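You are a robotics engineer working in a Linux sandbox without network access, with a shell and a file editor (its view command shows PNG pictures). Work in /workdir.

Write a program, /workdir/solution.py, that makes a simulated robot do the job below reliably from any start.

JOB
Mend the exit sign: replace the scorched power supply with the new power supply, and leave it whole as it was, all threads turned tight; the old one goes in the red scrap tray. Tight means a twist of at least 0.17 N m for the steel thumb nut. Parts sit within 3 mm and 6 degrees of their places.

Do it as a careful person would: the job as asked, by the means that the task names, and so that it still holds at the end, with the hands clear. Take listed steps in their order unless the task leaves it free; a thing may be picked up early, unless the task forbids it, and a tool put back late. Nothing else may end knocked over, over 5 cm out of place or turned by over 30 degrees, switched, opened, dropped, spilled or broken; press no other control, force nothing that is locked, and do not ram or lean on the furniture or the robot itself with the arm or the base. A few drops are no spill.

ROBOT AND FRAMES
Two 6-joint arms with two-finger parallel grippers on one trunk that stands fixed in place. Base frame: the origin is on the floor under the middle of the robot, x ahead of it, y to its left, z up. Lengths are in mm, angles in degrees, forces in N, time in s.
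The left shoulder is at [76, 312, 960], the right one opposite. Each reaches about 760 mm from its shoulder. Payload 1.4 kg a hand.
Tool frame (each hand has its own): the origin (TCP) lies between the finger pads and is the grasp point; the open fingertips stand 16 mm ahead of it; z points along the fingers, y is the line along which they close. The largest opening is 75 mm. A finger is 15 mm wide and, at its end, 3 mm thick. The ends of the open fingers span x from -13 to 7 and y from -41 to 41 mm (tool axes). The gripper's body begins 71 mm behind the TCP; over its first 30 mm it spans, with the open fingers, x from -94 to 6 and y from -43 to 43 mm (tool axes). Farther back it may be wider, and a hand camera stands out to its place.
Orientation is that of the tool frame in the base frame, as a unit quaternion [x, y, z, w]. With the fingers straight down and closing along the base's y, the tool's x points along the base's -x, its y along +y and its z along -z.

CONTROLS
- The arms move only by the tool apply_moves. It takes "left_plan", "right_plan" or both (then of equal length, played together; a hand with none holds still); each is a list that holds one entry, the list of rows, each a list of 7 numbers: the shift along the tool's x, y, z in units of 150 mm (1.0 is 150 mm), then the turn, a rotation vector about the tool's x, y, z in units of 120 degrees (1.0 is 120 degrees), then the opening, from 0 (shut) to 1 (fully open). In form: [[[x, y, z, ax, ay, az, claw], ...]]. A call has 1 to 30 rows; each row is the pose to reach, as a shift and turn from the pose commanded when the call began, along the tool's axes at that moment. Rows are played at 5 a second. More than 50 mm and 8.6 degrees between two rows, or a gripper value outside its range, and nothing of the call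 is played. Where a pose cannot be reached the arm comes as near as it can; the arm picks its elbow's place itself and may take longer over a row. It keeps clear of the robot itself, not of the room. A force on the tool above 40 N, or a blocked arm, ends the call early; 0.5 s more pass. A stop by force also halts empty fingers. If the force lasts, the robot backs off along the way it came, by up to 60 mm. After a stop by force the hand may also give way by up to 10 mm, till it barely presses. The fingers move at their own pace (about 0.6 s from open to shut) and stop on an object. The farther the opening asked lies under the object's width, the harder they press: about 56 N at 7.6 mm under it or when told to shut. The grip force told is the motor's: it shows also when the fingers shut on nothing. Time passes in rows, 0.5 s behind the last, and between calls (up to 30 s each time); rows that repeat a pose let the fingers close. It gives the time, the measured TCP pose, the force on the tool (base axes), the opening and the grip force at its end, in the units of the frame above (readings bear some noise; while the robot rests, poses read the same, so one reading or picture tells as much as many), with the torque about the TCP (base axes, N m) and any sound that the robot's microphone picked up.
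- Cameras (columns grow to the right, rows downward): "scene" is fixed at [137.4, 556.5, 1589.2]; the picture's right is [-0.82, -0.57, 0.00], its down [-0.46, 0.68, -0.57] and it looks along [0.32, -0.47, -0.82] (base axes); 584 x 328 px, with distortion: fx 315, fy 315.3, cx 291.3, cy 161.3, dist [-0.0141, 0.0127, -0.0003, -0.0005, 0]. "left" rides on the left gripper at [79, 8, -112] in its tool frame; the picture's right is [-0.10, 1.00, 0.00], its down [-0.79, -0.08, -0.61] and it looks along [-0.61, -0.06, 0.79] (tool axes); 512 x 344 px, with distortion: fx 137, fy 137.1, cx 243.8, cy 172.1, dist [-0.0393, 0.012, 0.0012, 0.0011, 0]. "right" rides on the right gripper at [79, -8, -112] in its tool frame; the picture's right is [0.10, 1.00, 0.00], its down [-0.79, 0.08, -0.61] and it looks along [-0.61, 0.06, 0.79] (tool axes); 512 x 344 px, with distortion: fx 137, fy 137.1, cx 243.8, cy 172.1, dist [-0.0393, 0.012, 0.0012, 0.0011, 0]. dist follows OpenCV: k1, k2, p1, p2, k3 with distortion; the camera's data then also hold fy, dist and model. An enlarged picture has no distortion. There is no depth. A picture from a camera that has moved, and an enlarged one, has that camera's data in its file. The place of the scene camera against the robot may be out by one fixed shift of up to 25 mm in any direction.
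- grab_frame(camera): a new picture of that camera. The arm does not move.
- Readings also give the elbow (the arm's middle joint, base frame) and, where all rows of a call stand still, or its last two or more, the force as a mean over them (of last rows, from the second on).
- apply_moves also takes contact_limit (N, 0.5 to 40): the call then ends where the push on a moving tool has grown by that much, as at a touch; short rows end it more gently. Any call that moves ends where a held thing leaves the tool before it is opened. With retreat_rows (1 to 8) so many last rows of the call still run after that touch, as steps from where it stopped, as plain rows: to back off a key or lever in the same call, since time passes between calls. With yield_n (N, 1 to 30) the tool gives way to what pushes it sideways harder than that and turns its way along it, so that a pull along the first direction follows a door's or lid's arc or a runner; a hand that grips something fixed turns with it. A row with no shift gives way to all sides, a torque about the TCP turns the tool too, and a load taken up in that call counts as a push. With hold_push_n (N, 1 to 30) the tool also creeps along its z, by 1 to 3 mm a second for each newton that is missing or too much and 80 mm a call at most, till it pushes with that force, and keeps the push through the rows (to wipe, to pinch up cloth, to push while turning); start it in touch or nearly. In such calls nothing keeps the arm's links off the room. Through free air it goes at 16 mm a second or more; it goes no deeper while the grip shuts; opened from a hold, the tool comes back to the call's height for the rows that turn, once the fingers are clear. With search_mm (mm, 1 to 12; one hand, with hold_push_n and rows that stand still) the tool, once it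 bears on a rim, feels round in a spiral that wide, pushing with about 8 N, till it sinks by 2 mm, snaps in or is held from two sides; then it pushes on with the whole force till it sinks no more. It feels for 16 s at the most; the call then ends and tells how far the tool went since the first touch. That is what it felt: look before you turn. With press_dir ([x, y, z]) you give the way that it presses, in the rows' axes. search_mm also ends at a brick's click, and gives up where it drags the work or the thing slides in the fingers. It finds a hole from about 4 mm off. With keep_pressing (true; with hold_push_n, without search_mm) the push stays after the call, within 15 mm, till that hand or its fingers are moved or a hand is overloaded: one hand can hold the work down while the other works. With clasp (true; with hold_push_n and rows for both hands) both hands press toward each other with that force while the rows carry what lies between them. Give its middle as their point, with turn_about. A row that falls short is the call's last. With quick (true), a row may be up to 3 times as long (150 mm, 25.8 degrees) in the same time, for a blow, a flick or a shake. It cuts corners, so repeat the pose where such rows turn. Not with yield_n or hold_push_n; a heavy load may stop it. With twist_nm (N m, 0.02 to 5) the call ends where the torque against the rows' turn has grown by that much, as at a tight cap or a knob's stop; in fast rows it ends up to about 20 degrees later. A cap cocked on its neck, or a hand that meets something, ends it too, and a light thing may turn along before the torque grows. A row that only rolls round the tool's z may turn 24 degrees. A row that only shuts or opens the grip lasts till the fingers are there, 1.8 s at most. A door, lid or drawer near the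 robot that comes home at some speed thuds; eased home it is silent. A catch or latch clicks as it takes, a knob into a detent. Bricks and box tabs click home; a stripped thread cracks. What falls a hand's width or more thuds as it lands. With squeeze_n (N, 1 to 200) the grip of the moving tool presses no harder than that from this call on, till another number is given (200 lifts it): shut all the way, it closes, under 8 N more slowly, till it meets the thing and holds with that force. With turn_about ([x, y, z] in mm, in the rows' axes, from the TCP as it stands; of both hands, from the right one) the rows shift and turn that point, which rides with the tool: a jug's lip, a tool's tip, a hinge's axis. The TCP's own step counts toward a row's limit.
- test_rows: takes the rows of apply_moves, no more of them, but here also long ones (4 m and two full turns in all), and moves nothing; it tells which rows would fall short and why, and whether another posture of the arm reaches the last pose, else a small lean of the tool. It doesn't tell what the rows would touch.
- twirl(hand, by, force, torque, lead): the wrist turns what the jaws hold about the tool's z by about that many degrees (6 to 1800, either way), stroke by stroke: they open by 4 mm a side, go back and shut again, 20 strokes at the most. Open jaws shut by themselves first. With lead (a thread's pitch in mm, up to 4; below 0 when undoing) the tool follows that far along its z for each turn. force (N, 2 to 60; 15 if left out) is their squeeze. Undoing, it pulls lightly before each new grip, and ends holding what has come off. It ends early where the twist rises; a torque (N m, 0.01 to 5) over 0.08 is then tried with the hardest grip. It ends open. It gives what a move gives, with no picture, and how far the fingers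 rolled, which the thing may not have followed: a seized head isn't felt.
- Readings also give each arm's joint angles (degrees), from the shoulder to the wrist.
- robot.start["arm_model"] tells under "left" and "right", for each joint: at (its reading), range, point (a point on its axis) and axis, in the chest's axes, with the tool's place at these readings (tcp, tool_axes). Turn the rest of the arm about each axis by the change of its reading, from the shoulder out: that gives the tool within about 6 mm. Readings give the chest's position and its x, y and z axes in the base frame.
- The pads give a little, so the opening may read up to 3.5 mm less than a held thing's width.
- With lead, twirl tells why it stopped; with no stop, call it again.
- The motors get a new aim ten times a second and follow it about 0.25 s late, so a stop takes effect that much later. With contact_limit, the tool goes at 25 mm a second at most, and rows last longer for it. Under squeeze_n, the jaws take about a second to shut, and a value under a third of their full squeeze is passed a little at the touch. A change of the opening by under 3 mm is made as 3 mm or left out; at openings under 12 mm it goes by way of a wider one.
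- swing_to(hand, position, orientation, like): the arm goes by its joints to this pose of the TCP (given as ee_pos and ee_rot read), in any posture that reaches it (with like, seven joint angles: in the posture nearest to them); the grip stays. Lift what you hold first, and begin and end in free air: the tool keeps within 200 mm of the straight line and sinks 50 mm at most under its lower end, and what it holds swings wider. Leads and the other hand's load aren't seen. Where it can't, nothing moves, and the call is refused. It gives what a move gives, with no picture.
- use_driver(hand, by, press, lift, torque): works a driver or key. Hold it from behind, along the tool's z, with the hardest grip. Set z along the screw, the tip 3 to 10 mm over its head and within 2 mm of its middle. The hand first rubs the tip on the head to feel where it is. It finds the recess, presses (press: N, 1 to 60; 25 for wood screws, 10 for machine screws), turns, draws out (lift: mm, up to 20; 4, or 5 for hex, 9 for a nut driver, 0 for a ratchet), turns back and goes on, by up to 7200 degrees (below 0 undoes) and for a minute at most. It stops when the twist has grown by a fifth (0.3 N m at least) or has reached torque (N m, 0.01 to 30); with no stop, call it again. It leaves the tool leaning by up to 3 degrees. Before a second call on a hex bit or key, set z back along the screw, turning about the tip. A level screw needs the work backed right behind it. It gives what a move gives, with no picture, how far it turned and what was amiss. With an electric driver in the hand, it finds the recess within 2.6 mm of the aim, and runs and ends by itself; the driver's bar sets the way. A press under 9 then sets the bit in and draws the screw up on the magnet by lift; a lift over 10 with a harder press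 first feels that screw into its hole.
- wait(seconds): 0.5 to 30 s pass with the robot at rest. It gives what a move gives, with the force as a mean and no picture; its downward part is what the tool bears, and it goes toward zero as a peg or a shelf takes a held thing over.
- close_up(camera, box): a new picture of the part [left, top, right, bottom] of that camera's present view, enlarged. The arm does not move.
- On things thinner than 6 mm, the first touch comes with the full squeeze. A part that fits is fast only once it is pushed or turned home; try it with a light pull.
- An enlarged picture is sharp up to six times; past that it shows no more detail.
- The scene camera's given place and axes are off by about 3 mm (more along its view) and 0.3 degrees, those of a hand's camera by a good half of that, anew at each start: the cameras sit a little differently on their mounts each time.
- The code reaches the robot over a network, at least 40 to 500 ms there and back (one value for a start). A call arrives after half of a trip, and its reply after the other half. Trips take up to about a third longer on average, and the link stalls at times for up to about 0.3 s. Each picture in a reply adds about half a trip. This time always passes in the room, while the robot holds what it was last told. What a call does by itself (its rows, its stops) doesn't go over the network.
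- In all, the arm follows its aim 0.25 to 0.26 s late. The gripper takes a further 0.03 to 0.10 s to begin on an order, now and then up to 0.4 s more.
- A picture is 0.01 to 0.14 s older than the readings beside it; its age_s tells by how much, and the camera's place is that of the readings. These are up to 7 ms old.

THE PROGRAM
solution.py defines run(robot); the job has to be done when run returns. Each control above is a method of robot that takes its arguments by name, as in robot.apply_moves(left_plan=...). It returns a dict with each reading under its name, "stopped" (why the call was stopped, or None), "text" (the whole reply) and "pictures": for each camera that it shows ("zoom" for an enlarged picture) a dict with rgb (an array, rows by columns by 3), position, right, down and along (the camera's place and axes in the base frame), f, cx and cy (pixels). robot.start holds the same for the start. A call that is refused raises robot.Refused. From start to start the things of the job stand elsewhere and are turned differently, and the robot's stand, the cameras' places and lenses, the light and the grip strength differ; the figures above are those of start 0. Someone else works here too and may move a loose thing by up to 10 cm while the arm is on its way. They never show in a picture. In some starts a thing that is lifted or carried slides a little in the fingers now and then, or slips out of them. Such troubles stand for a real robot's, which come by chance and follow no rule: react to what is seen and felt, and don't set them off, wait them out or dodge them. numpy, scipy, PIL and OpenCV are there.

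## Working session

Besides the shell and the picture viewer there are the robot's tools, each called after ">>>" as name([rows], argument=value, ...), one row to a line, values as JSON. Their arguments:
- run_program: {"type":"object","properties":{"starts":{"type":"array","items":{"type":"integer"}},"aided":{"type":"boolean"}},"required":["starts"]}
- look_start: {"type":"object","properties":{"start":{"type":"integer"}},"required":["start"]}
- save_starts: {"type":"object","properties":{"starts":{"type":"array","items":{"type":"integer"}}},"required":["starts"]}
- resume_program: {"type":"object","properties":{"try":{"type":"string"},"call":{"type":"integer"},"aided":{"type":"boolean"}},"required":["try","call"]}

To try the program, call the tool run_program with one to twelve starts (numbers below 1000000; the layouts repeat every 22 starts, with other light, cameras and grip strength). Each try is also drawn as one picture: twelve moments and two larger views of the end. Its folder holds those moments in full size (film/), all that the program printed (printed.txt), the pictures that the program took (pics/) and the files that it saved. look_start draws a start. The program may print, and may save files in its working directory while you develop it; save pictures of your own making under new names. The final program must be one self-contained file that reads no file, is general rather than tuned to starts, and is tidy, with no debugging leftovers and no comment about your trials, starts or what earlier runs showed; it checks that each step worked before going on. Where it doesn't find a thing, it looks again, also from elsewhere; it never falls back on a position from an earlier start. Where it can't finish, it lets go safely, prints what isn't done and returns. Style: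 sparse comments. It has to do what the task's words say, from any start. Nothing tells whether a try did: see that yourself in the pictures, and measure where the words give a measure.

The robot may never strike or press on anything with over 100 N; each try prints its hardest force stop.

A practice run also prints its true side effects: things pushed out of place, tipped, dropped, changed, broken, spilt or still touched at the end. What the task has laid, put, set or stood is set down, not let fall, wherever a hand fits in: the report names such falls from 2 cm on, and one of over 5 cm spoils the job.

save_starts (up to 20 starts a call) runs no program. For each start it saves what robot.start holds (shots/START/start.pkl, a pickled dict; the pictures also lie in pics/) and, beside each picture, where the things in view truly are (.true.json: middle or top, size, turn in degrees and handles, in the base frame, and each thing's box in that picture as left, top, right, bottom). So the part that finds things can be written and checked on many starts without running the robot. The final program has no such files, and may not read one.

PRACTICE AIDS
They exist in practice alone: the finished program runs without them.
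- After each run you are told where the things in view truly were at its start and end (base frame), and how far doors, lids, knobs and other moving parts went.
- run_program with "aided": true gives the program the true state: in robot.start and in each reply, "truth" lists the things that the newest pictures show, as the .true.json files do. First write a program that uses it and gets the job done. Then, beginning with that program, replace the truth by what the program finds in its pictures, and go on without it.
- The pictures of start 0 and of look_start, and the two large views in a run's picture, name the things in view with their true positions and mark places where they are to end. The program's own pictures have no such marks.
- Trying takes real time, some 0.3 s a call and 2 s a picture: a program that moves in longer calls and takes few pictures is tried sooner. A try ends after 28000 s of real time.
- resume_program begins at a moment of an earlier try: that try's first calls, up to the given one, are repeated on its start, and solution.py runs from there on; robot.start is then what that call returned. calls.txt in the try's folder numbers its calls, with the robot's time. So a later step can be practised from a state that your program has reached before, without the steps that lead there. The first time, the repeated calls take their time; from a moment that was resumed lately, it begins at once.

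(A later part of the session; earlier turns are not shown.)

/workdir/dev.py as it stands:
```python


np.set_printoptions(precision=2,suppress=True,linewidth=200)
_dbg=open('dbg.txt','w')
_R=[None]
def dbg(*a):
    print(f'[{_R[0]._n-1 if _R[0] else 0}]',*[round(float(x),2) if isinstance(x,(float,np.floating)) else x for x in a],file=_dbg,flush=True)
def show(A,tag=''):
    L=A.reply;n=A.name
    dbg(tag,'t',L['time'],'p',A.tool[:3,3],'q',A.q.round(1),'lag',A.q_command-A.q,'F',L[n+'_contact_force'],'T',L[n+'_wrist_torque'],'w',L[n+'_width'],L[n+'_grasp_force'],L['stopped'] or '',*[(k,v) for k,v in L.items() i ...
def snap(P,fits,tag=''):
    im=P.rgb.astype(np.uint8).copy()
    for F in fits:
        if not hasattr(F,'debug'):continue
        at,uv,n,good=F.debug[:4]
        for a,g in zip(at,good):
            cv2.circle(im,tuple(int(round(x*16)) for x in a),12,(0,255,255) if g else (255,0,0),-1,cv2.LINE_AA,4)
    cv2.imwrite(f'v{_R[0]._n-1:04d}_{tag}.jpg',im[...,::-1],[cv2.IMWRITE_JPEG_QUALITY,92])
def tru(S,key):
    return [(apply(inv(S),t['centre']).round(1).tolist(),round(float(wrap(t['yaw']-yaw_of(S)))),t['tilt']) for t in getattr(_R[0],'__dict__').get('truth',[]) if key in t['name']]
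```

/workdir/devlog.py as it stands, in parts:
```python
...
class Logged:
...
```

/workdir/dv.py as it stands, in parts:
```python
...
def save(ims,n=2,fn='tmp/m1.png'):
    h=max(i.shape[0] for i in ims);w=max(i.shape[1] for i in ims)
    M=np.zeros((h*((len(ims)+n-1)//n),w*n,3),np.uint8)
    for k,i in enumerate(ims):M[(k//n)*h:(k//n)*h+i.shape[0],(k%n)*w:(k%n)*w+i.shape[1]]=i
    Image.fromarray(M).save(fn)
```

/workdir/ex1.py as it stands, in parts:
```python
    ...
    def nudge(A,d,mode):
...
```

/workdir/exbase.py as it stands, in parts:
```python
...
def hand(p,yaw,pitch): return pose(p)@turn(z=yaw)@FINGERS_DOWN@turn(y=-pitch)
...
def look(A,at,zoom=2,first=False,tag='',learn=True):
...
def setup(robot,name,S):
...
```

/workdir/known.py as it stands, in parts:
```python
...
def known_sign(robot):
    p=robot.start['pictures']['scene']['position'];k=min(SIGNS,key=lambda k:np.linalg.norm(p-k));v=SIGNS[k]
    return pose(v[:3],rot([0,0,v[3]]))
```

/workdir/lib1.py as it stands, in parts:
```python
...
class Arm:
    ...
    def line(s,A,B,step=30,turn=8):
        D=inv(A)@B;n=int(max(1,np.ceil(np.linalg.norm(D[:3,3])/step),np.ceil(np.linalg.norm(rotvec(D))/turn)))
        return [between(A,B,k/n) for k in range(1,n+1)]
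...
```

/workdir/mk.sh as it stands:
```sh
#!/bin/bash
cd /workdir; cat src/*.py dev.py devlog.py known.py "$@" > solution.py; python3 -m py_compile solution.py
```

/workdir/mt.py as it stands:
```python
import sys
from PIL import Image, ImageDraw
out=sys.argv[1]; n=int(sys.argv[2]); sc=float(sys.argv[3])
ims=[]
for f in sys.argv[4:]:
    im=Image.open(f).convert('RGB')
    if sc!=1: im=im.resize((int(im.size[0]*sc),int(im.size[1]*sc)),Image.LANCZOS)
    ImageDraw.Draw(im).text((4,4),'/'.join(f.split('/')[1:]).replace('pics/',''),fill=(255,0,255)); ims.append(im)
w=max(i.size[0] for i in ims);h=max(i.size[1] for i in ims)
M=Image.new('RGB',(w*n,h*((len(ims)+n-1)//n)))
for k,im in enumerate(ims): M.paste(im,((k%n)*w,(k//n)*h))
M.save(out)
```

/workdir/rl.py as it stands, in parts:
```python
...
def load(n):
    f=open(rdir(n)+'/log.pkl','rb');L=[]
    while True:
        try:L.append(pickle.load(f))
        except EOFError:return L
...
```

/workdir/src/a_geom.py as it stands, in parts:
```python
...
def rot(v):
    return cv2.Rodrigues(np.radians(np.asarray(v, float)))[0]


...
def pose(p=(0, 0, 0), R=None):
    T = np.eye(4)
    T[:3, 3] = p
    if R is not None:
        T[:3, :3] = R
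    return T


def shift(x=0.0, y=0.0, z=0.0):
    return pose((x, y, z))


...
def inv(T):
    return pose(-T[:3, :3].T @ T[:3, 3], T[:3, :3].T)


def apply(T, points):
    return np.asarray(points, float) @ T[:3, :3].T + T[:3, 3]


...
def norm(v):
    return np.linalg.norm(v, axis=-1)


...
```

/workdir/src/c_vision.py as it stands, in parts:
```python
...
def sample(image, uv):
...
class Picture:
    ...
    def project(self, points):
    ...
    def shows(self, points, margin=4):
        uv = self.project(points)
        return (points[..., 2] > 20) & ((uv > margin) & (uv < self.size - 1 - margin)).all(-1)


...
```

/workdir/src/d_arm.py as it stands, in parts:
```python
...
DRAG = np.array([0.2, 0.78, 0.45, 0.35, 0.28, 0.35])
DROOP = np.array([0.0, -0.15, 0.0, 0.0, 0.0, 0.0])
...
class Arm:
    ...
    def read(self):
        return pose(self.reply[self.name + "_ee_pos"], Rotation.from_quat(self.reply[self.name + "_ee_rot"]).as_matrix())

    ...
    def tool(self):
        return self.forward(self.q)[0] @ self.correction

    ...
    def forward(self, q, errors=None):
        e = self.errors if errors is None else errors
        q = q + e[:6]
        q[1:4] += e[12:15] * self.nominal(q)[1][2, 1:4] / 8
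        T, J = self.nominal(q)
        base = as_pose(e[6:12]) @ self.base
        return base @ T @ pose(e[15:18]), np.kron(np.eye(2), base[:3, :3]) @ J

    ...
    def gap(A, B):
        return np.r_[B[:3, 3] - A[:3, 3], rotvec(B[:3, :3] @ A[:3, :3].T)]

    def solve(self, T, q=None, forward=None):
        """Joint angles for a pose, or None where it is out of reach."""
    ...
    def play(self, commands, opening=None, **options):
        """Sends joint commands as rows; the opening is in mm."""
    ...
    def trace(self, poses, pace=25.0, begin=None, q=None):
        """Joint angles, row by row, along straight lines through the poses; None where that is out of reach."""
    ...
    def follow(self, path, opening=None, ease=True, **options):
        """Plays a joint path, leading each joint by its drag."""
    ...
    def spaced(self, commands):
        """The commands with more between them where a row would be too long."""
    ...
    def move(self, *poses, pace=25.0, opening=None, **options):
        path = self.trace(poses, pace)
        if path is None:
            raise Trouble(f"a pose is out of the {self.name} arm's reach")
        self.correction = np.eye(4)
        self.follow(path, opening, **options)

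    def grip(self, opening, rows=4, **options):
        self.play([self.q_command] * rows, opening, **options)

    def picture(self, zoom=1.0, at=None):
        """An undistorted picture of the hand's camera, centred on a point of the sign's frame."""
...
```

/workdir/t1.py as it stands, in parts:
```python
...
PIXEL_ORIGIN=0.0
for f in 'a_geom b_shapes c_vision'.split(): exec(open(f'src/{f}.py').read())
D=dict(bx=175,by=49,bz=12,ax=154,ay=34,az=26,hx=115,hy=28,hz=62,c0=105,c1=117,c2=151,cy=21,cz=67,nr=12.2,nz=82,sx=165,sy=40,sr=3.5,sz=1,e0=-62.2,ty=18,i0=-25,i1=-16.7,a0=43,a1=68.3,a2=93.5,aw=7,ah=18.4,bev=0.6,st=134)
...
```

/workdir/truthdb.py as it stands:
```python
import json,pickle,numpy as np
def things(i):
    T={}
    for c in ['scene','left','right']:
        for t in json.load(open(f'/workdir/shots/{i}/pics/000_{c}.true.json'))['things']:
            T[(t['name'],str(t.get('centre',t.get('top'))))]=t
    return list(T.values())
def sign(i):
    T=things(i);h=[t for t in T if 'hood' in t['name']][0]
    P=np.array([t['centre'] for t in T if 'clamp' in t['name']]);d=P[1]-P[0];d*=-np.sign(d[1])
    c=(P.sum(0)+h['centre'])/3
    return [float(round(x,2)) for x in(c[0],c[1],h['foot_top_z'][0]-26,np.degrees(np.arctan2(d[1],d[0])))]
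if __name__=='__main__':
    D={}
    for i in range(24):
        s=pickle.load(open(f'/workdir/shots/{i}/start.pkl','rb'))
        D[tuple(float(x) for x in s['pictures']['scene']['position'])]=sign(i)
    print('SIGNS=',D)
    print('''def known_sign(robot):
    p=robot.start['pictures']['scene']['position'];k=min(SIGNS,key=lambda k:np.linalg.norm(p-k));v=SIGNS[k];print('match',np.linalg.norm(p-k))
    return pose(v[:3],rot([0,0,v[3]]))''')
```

View /workdir/tmp/m1.png

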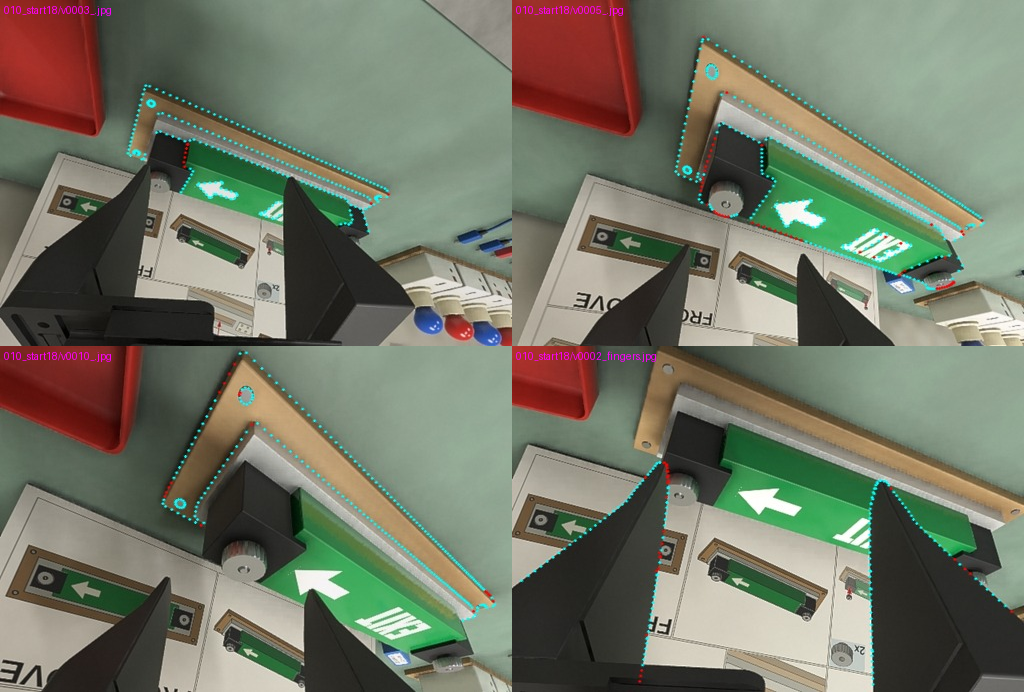

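```bash
cd /workdir && python3 - <<'E'
s=open('src/d_arm.py').read()
s=s.replace('''    def grip(self, opening''','''    def nudge(self, gap):
        """A small step, for which each joint first takes up its drag."""
        step = np.linalg.solve(self.forward(self.q)[1], gap)
        way, lead = np.sign(step), self.q_command - self.q - DROOP
        lead = np.where(np.abs(step) > 0.03, way * np.clip(lead * way, 0.85 * DRAG, 2 * DRAG), lead)
        self.play(self.spaced([self.q + lead + DROOP + s * step for s in (0, 0.4, 0.75, 0.9)]))

    def grip(self, opening''')
open('src/d_arm.py','w').write(s)
E
cat >> exbase.py <<'E'
PAD=shift(0,0,-10)
def padhand(p,yaw,pitch): return hand(p,yaw,pitch)@PAD
def servo(A,T,at,tol=0.7,n=4,zoom=2):
    E=[]
    for k in range(n+1):
        g=A.gap(look(A,at,zoom,learn=k==0),T);E.append(g[:3].round(1))
        if norm(g[:3])<tol or k==n:break
        A.nudge(g*[1,1,1,0,0,0])
    dbg('servo',*E)
E
cat > ex2.py <<'E'
def run(robot):
    robot=Logged(robot);S=known_sign(robot)
    A=setup(robot,'right',S)
    y0,y1=-45,95
    for y in (y1,25,y0):
        A.move(padhand((134,0,100),y,25));look(A,(125,0,40),2);dbg(A.info)
    z=77.5
    A.move(padhand((134,0,z),y0,25),pace=8,opening=40)
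    servo(A,padhand((134,0,z),y0,25),(125,0,50))
    for k in range(22):
        A.grip(0,5,squeeze_n=30);show(A,'shut')
        if k==0:
            for y in np.arange(y0+4,y0+30,4):
                A.move(padhand((134,0,z),y,25));show(A,'turn')
        ys=np.linspace(y0 if k else y0+30,y1,19)[1:]
        path=A.trace([padhand((134,0,z),y,25) for y in ys])
        A.follow(path);show(A,'turned');z0=A.tool[2,3]
        A.follow(A.trace([padhand((134,0,z+8),y1,25)]));show(A,'pulled')
        look(A,(125,0,50),2,learn=False);dbg(tru(S,'nut'),tru(S,'clamp'))
        if A.tool[2,3]-z0>5:
            dbg('free');break
        A.follow(A.trace([padhand((134,0,z),y1,25)]))
        A.grip(36,3)
        z+=0.4
        A.follow(A.trace([padhand((134,0,z),y,25) for y in np.linspace(y1,y0,19)[1:]]));show(A,'back')
    A.move(padhand((134,0,z+25),y1,25));look(A,(125,0,70),2,learn=False);A.picture(5,(134,0,85));dbg(tru(S,'nut'),tru(S,'clamp'))
E
./mk.sh exbase.py ex2.py
```

```text
(no output)
```

>>> run_program(starts=[3], aided=true)

```text
start 3: the program ran to its end; ended at 407 s after 170 calls; force stops 0; side effects: exit nut is still touched; picture: runs/011_start3/film.png
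truly, at the start (base frame, mm): green sign hood middle [484.0, 106.0, 790.0], turned -83.0 degrees; black end clamp middle [470.0, 233.0, 793.0], turned -83.0 degrees; black end clamp middle [499.0, -21.0, 793.0], turned 97.0 degrees; new power supply middle [465.0, 407.0, 758.0], turned 77.0 degrees; steel thumb nut middle [469.0, 239.0, 821.0], turned -83.0 degrees; steel thumb nut middle [500.0, -27.0, 821.0], turned -83.0 degrees; scrap tray top [601.0, -185.0, 750.0], turned -77.0 degrees; blue plug lead middle [315.0, 522.0, 749.0]; blue barrel plug middle [405.0, 499.0, 753.0], turned -83.0 degrees; red plug lead middle [302.0, 636.0, 749.0]; blue barrel plug middle [397.0, 565.0, 753.0], turned -83.0 degrees; red barrel plug middle [392.0, 613.0, 753.0], turned -83.0 degrees; red barrel plug middle [384.0, 679.0, 753.0], turned -83.0 degrees; red scrap tray middle [601.0, -185.0, 761.0], turned -77.0 degrees
truly, at the end (base frame, mm): green sign hood middle [484.0, 106.0, 790.0], turned -83.0 degrees; black end clamp middle [470.0, 233.0, 793.0], turned -83.0 degrees; black end clamp middle [500.0, -21.0, 793.0], turned 96.0 degrees; new power supply middle [465.0, 407.0, 758.0], turned 77.0 degrees; steel thumb nut middle [469.0, 239.0, 821.0], turned -83.0 degrees; steel thumb nut middle [500.0, -27.0, 852.0], turned -55.0 degrees; scrap tray top [601.0, -185.0, 750.0], turned -77.0 degrees; red scrap tray middle [601.0, -185.0, 761.0], turned -77.0 degrees; blue plug lead middle [315.0, 522.0, 749.0]; exit sign leaflet middle [633.0, 208.0, 895.0], turned -84.0 degrees; blue barrel plug middle [405.0, 499.0, 753.0], turned -83.0 degrees; red plug lead middle [302.0, 636.0, 749.0]; blue barrel plug middle [397.0, 565.0, 753.0], turned -83.0 degrees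; red barrel plug middle [392.0, 613.0, 753.0], turned -83.0 degrees; red barrel plug middle [384.0, 679.0, 753.0], turned -83.0 degrees
```

```bash
cd /workdir && cut -c1-230 runs/011_start3/dbg.txt | head -36; echo ...; grep '(\[' runs/011_start3/dbg.txt | grep -v array| cut -c1-200; tail -7 runs/011_start3/dbg.txt | cut -c1-230; ls runs/011_start3/pics | tail -5
```

```text
[2] mount [ 0.93  0.59  1.26 -0.   -0.01  0.01] 0.82
[3] (np.float64(0.9575289575289575), 248, array([0.69, 1.22, 1.15, 0.46, 0.16, 0.14]), array([ 8.13, -0.35, -5.74, -2.18, -0.41,  1.04]))
[5] (np.float64(0.9128329297820823), 377, array([0.18, 0.42, 0.27, 0.2 , 0.08, 0.05]), array([ 1.3 , -0.06,  1.8 , -0.59, -0.16,  0.12]))
[7] (np.float64(0.8457446808510638), 159, array([0.41, 0.55, 0.34, 0.3 , 0.25, 0.07]), array([ 1.06,  0.14,  0.72,  0.13,  0.11, -0.23]))
[9] (np.float64(0.9241706161137441), 195, array([0.26, 0.51, 0.62, 0.35, 0.15, 0.07]), array([ 1.84,  0.59, -0.98, -0.2 , -0.1 , -0.1 ]))
[11] (np.float64(0.9819819819819819), 109, array([1.16, 1.04, 1.34, 0.48, 0.43, 0.19]), array([ 1.02,  0.37, -0.44,  0.06,  0.12, -0.13]))
[21] servo [-0.5 -0.4  1.5] [-0.3  0.7  1.7] [-0.9  1.7  2.5] [-0.4  0.4 -2.5] [ 2.7 -4.5 -0.9]
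[22] shut t 25.5 p [130.81  -3.18  86.6 ] q [ 36.8  57.9  50.5  62.9 115.6  74.4] lag [ 0.13  0.28  0.41 -1.4  -0.16  0.42] F [-1.0, -1.1, 0.8] T [0.08, -0.02, -0.03] w 24.0 28.8 
[23] turn t 26.8 p [132.41  -2.65  88.06] q [ 36.6  55.2  55.8  57.8 115.3  70.1] lag [-0.11 -0.79  0.5  -0.53 -0.45 -0.55] F [2.6, 2.4, 0.6] T [-0.05, -0.04, -0.04] w 24.0 28.5 
[24] turn t 28.0 p [132.5   -3.04  88.22] q [ 36.6  53.9  58.1  55.1 114.8  65.7] lag [-0.16 -0.91  0.77 -0.81 -0.64 -0.56] F [3.9, 2.6, 0.6] T [0.02, 0.05, -0.06] w 24.0 28.6 
[25] turn t 29.2 p [133.1   -2.98  88.21] q [ 36.4  52.8  60.4  52.4 114.   61.6] lag [-0.14 -0.96  0.87 -0.94 -0.67 -0.82] F [1.5, 1.0, -1.9] T [0.05, -0.16, -0.05] w 24.0 28.3 
[26] turn t 30.5 p [133.09  -3.28  88.36] q [ 36.3  51.6  62.7  49.7 113.   57. ] lag [-0.17 -0.9   0.79 -0.83 -0.63 -0.53] F [3.9, 4.4, 1.1] T [-0.07, 0.09, -0.09] w 24.0 28.7 
[27] turn t 31.7 p [133.39  -3.69  87.63] q [ 36.2  50.5  65.   47.  112.   52.9] lag [-0.19 -0.83  0.49 -0.6  -0.67 -0.72] F [-1.2, -1.2, 0.9] T [-0.13, -0.04, -0.04] w 24.0 28.4 
[28] turn t 32.9 p [133.74  -3.67  87.74] q [ 36.   49.5  66.7  44.7 111.   48.6] lag [-0.22 -0.85  0.54 -0.63 -0.82 -0.73] F [3.7, 3.3, 2.2] T [-0.04, -0.01, -0.05] w 24.0 29.1 
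[29] turn t 34.2 p [133.93  -3.71  87.55] q [ 35.8  48.8  68.2  42.7 109.7  44.5] lag [-0.2  -0.95  0.71 -0.77 -0.76 -0.8 ] F [3.1, 3.1, 2.0] T [0.09, -0.07, -0.03] w 24.0 28.5 
[30] turned t 39.0 p [138.78   0.38  87.43] q [ 29.3  55.9  54.5  59.2  67.9 -69.5] lag [-0.17  1.06 -1.06  0.85 -0.4  -0.87] F [-4.3, -1.9, -0.7] T [-0.05, 0.08, -0.01] w 24.0 28.1 
[31] pulled t 40.3 p [138.     0.11  88.18] q [ 29.4  56.6  53.   60.7  67.9 -70.3] lag [-0.03  0.07 -0.83  0.97 -0.36 -0.05] F [-5.5, -2.8, -2.7] T [0.06, -0.21, -0.06] w 24.0 28.8 
[32] [([-133.9, -0.2, 75.0], 0, 0), ([133.9, 0.5, 75.0], 139, 0)] [([-127.8, 0.2, 47.0], 0, 0), ([127.8, 0.2, 47.0], -180, 0)]
[36] back t 52.1 p [130.4   -3.3   87.66] q [ 36.8  56.9  52.4  61.3 115.7  74.5] lag [ 0.2   0.5   0.11 -0.1   0.27  0.17] F [-0.8, -1.5, 0.7] T [0.04, 0.01, 0.05] w 36.0 0.0 
[37] shut t 54.1 p [130.54  -3.85  84.86] q [ 36.8  57.1  52.7  61.  115.7  74.5] lag [ 0.19  0.32 -0.19  0.19  0.29  0.15] F [-0.5, -1.8, -0.4] T [0.03, 0.04, 0.0] w 23.8 29.4 
[39] turned t 63.0 p [138.89   0.88  84.64] q [ 29.3  56.2  54.5  59.1  67.8 -70. ] lag [-0.2   0.77 -1.11  1.06 -0.26 -0.37] F [-6.0, -2.2, -1.0] T [-0.05, 0.05, -0.09] w 23.8 28.8 
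[40] pulled t 64.2 p [139.18   1.    85.76] q [ 29.3  56.8  53.1  60.4  67.8 -70.2] lag [-0.16 -1.02 -1.    1.32 -0.14 -0.15] F [-5.4, -1.5, -4.5] T [0.04, -0.2, -0.06] w 23.8 28.6 
[41] [([-133.9, -0.2, 75.0], 0, 0), ([133.9, 0.5, 76.0], -80, 0)] [([-127.8, 0.2, 47.0], 0, 0), ([127.8, 0.2, 47.0], -180, 0)]
[45] back t 76.1 p [130.8   -3.45  87.17] q [ 36.9  56.3  53.5  60.6 115.7  74.1] lag [ 0.11  1.05 -1.08  0.68  0.25  0.55] F [-3.1, -3.7, -0.4] T [0.05, 0.0, 0.01] w 35.8 0.1 
[46] shut t 78.1 p [130.27  -2.96  88.05] q [ 37.   56.8  52.4  61.5 115.9  74.6] lag [ 0.05  0.57  0.03 -0.24  0.1   0.05] F [-4.1, -3.5, 0.0] T [0.08, -0.06, 0.01] w 23.5 29.1 
[48] turned t 87.0 p [137.34   0.07  88.15] q [ 29.3  56.2  53.5  60.1  67.7 -69.7] lag [-0.21  0.69 -0.18  0.15 -0.18 -0.68] F [-4.9, -2.3, 0.4] T [0.13, -0.2, -0.06] w 22.6 27.6 
[49] pulled t 88.2 p [137.44   0.38  89.55] q [ 29.3  56.1  53.4  60.3  67.7 -70. ] lag [-0.19 -0.83 -1.36  1.55  0.39 -0.37] F [-0.7, 0.9, -3.0] T [0.07, -0.11, -0.08] w 22.6 28.1 
[50] [([-133.9, -0.2, 75.0], 0, 0), ([133.9, 0.5, 76.0], 69, 0)] [([-127.8, 0.2, 47.0], 0, 0), ([127.8, 0.2, 47.0], -180, 0)]
[54] back t 100.1 p [129.7   -3.11  87.02] q [ 36.9  56.7  52.7  61.2 115.6  74.3] lag [ 0.1   0.65 -0.32  0.16  0.32  0.39] F [-2.8, -3.0, -1.3] T [0.03, 0.0, 0.01] w 35.5 0.0 
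[55] shut t 102.3 p [129.66  -2.81  87.44] q [ 37.   56.9  52.2  61.6 115.9  74.6] lag [ 0.02  0.43  0.16 -0.25  0.05  0.08] F [-0.2, -0.5, 0.4] T [-0.02, 0.01, 0.02] w 22.6 28.4 
[57] turned t 111.2 p [138.43  -0.12  87.3 ] q [ 29.4  56.1  53.9  59.8  68.  -69.8] lag [-0.22  0.85 -0.63  0.5  -0.46 -0.55] F [-3.8, -1.5, 1.9] T [-0.08, 0.13, -0.04] w 22.6 28.0 
[58] pulled t 112.5 p [138.54  -0.18  87.99] q [ 29.4  56.8  52.3  61.3  68.  -70.3] lag [-0.22 -0.56 -0.35  0.59 -0.42 -0.08] F [-5.9, -1.6, -4.6] T [0.01, -0.16, -0.07] w 22.6 28.1 
[59] [([-133.9, -0.2, 75.0], 0, 0), ([133.9, 0.5, 76.0], -152, 0)] [([-127.8, 0.2, 47.0], 0, 0), ([128.0, 1.2, 47.0], 179, 0)]
[63] back t 124.4 p [129.94  -2.67  88.61] q [ 36.9  56.7  52.6  61.1 115.7  74.3] lag [ 0.11  0.67 -0.3   0.31  0.29  0.36] F [1.3, 0.7, 0.5] T [0.0, 0.04, 0.02] w 35.5 0.0 
[64] shut t 126.6 p [130.42  -3.08  87.79] q [ 36.9  57.2  51.9  61.9 115.8  74.7] lag [ 0.09  0.19  0.43 -0.47  0.14 -0.02] F [-2.3, -1.6, 0.9] T [0.07, -0.06, 0.05] w 22.9 28.0 
[66] turned t 135.6 p [138.94   0.36  87.74] q [ 29.3  56.1  53.9  59.9  68.  -69.9] lag [-0.17  0.79 -0.69  0.51 -0.48 -0.45] F [-4.4, -1.4, -0.4] T [0.03, 0.04, -0.08] w 22.6 25.5 
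...
[32] [([-133.9, -0.2, 75.0], 0, 0), ([133.9, 0.5, 75.0], 139, 0)] [([-127.8, 0.2, 47.0], 0, 0), ([127.8, 0.2, 47.0], -180, 0)]
[41] [([-133.9, -0.2, 75.0], 0, 0), ([133.9, 0.5, 76.0], -80, 0)] [([-127.8, 0.2, 47.0], 0, 0), ([127.8, 0.2, 47.0], -180, 0)]
[50] [([-133.9, -0.2, 75.0], 0, 0), ([133.9, 0.5, 76.0], 69, 0)] [([-127.8, 0.2, 47.0], 0, 0), ([127.8, 0.2, 47.0], -180, 0)]
[59] [([-133.9, -0.2, 75.0], 0, 0), ([133.9, 0.5, 76.0], -152, 0)] [([-127.8, 0.2, 47.0], 0, 0), ([128.0, 1.2, 47.0], 179, 0)]
[68] [([-133.9, -0.2, 75.0], 0, 0), ([133.9, 0.5, 77.0], -17, 0)] [([-127.8, 0.2, 47.0], 0, 0), ([128.0, 1.2, 47.0], 179, 0)]
[77] [([-133.9, -0.2, 75.0], 0, 0), ([133.9, 0.5, 77.0], 118, 0)] [([-127.8, 0.2, 47.0], 0, 0), ([128.0, 1.2, 47.0], 179, 0)]
[86] [([-133.9, -0.2, 75.0], 0, 0), ([133.9, 0.5, 78.0], -107, 0)] [([-127.8, 0.2, 47.0], 0, 0), ([128.0, 1.2, 47.0], 179, 0)]
[95] [([-133.9, -0.2, 75.0], 0, 0), ([133.9, 0.5, 78.0], 28, 0)] [([-127.8, 0.2, 47.0], 0, 0), ([128.0, 1.2, 47.0], 179, 0)]
[104] [([-133.9, -0.2, 75.0], 0, 0), ([133.9, 0.5, 78.0], 163, 0)] [([-127.8, 0.2, 47.0], 0, 0), ([128.0, 1.2, 47.0], 179, 0)]
[113] [([-133.9, -0.2, 75.0], 0, 0), ([133.9, 0.5, 79.0], -62, 0)] [([-127.8, 0.2, 47.0], 0, 0), ([128.0, 1.2, 47.0], 179, 0)]
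[122] [([-133.9, -0.2, 75.0], 0, 0), ([133.9, 0.5, 79.0], 73, 0)] [([-127.8, 0.2, 47.0], 0, 0), ([128.0, 1.2, 47.0], 179, 0)]
[131] [([-133.9, -0.2, 75.0], 0, 0), ([133.9, 0.5, 79.0], -152, 0)] [([-127.8, 0.2, 47.0], 0, 0), ([128.0, 1.2, 47.0], 179, 0)]
[140] [([-133.9, -0.2, 75.0], 0, 0), ([133.9, 0.5, 80.0], -16, 0)] [([-127.8, 0.2, 47.0], 0, 0), ([128.0, 1.2, 47.0], 179, 0)]
[149] [([-133.9, -0.2, 75.0], 0, 0), ([133.9, 0.5, 80.0], 118, 0)] [([-127.8, 0.2, 47.0], 0, 0), ([128.0, 1.2, 47.0], 179, 0)]
[158] [([-133.9, -0.2, 75.0], 0, 0), ([133.9, 0.5, 81.0], -107, 0)] [([-127.8, 0.2, 47.0], 0, 0), ([128.0, 1.2, 47.0], 179, 0)]
[167] [([-133.9, -0.2, 75.0], 0, 0), ([133.0, 1.6, 92.0], 28, 1)] [([-127.8, 0.2, 47.0], 0, 0), ([128.0, 1.2, 47.0], 179, 0)]
[170] [([-133.9, -0.2, 75.0], 0, 0), ([133.9, 0.5, 106.0], 28, 1)] [([-127.8, 0.2, 47.0], 0, 0), ([128.0, 1.2, 47.0], 179, 0)]
[162] back t 392.9 p [129.66  -2.65  90.86] q [ 37.   57.   51.3  62.4 115.8  74.3] lag [ 0.06  0.19  0.27 -0.12  0.16  0.34] F [-3.6, -3.8, -1.0] T [-0.01, -0.07, 0.01] w 35.5 0.2 
[163] shut t 395.1 p [130.46  -2.38  89.34] q [ 37.   57.4  50.9  62.7 116.1  74.4] lag [ 0.05 -0.22  0.68 -0.4  -0.15  0.28] F [0.7, 0.9, 1.5] T [0.02, -0.01, 0.03] w 22.9 27.5 
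[165] turned t 404.1 p [138.66   0.21  90.15] q [ 29.4  56.4  52.6  61.1  68.1 -70.1] lag [-0.23  0.33 -0.11  0.14 -0.54 -0.27] F [-4.2, -2.2, -0.2] T [-0.02, -0.04, -0.01] w 22.6 26.0 
[166] pulled t 405.3 p [137.74   1.61 101.04] q [ 29.3  56.2  50.6  62.9  67.9 -69.7] lag [-0.21 -1.24  0.51 -0.06 -0.39 -0.09] F [4.3, 2.4, 0.0] T [-0.01, -0.03, -0.01] w 22.6 25.6 
[167] [([-133.9, -0.2, 75.0], 0, 0), ([133.0, 1.6, 92.0], 28, 1)] [([-127.8, 0.2, 47.0], 0, 0), ([128.0, 1.2, 47.0], 179, 0)]
[167] free
[170] [([-133.9, -0.2, 75.0], 0, 0), ([133.9, 0.5, 106.0], 28, 1)] [([-127.8, 0.2, 47.0], 0, 0), ([128.0, 1.2, 47.0], 179, 0)]
201_zoom.png
203_zoom.json
203_zoom.png
204_zoom.json
204_zoom.png
```

```bash
cd /workdir && R=runs/011_start3; python3 mt.py tmp/m1.png 3 1.0 $R/v0007_.jpg $R/v0009_.jpg $R/v0013_.jpg $R/v0021_.jpg $R/v0169_.jpg $R/pics/204_zoom.png; sed -n 10,26p $R/calls.txt | cut -c1-200
```

```text
10 14.6 s apply_moves
11 14.7 s close_up
12 16.4 s apply_moves
13 16.6 s close_up
14 18.1 s apply_moves
15 18.2 s close_up
16 19.8 s apply_moves
17 19.9 s close_up
18 21.4 s apply_moves
19 21.6 s close_up
20 23.1 s apply_moves
21 23.2 s close_up
22 25.5 s apply_moves
23 26.8 s apply_moves
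24 28.0 s apply_moves
25 29.2 s apply_moves
26 30.5 s apply_moves
```

View /workdir/tmp/m1.png

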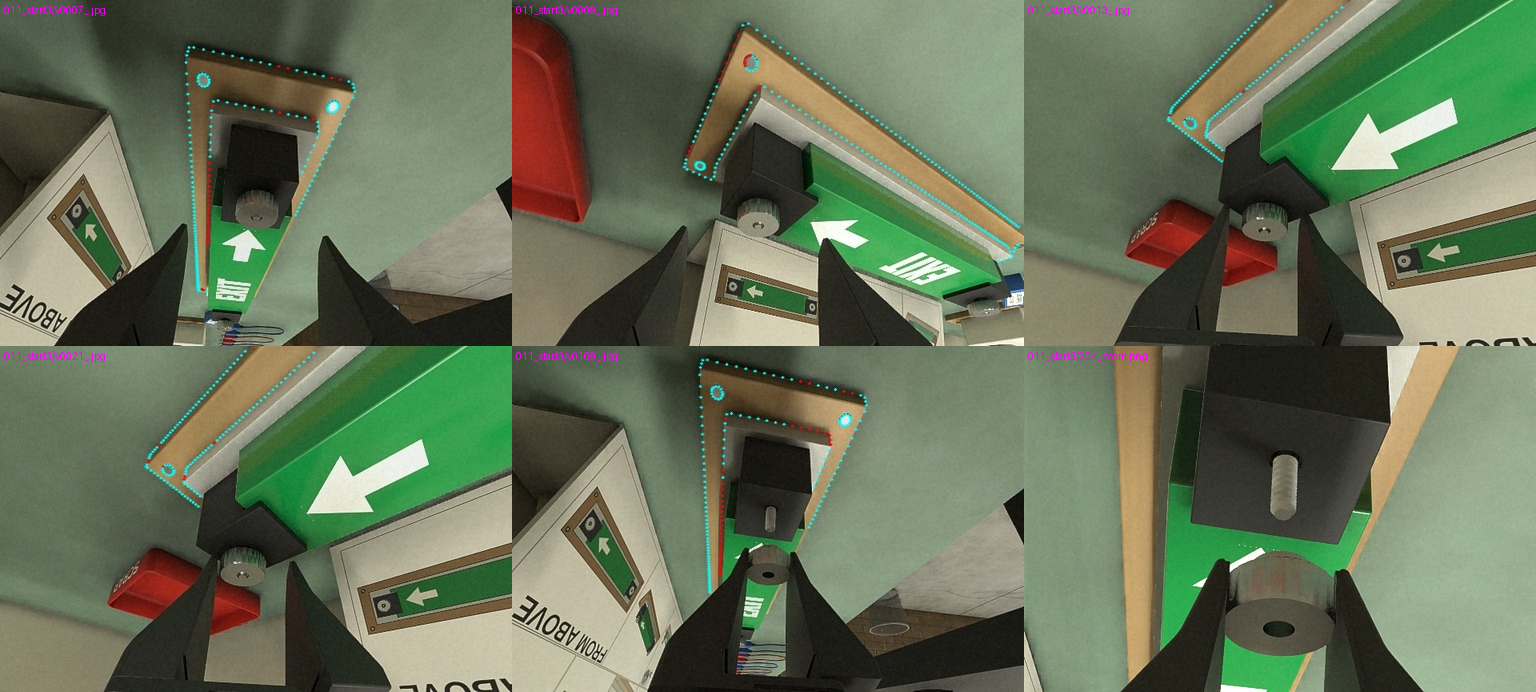

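```bash
cd /workdir && cat > tmp/ortho.py <<'E'
import sys;sys.path.insert(0,'/workdir')
from truthdb import *;from dv import *
for f in('a_geom','b_shapes','c_vision'):exec(open(f'/workdir/src/{f}.py').read())
ims=[]
for i in map(int,sys.argv[1:]):
    s=sign(i);S=pose(s[:3],rot([0,0,s[3]]));st=pickle.load(open(f'shots/{i}/start.pkl','rb'))
    X,Y=np.meshgrid(np.arange(-500,500,2.),np.arange(200,-450,-2.))
    for c in('scene','left','right'):
        P=Picture(st['pictures'][c]);p=apply(inv(P.given)@S,np.stack([X,Y,0*X],-1))
        im=(sample(P.rgb,P.project(p))*P.shows(p)[...,None]).astype(np.uint8)
        for y in(-100,-200,-300):cv2.line(im,(0,(200-y)//2),(10,(200-y)//2),(255,255,0));cv2.line(im,(245,(200-y)//2),(255,(200-y)//2),(255,255,0))
        cv2.putText(im,f'{i} {c}',(4,14),0,.5,(255,0,255));ims.append(im)
save(ims,3)
E
python3 tmp/ortho.py 13 17 15 12
```

```text
(no output)
```

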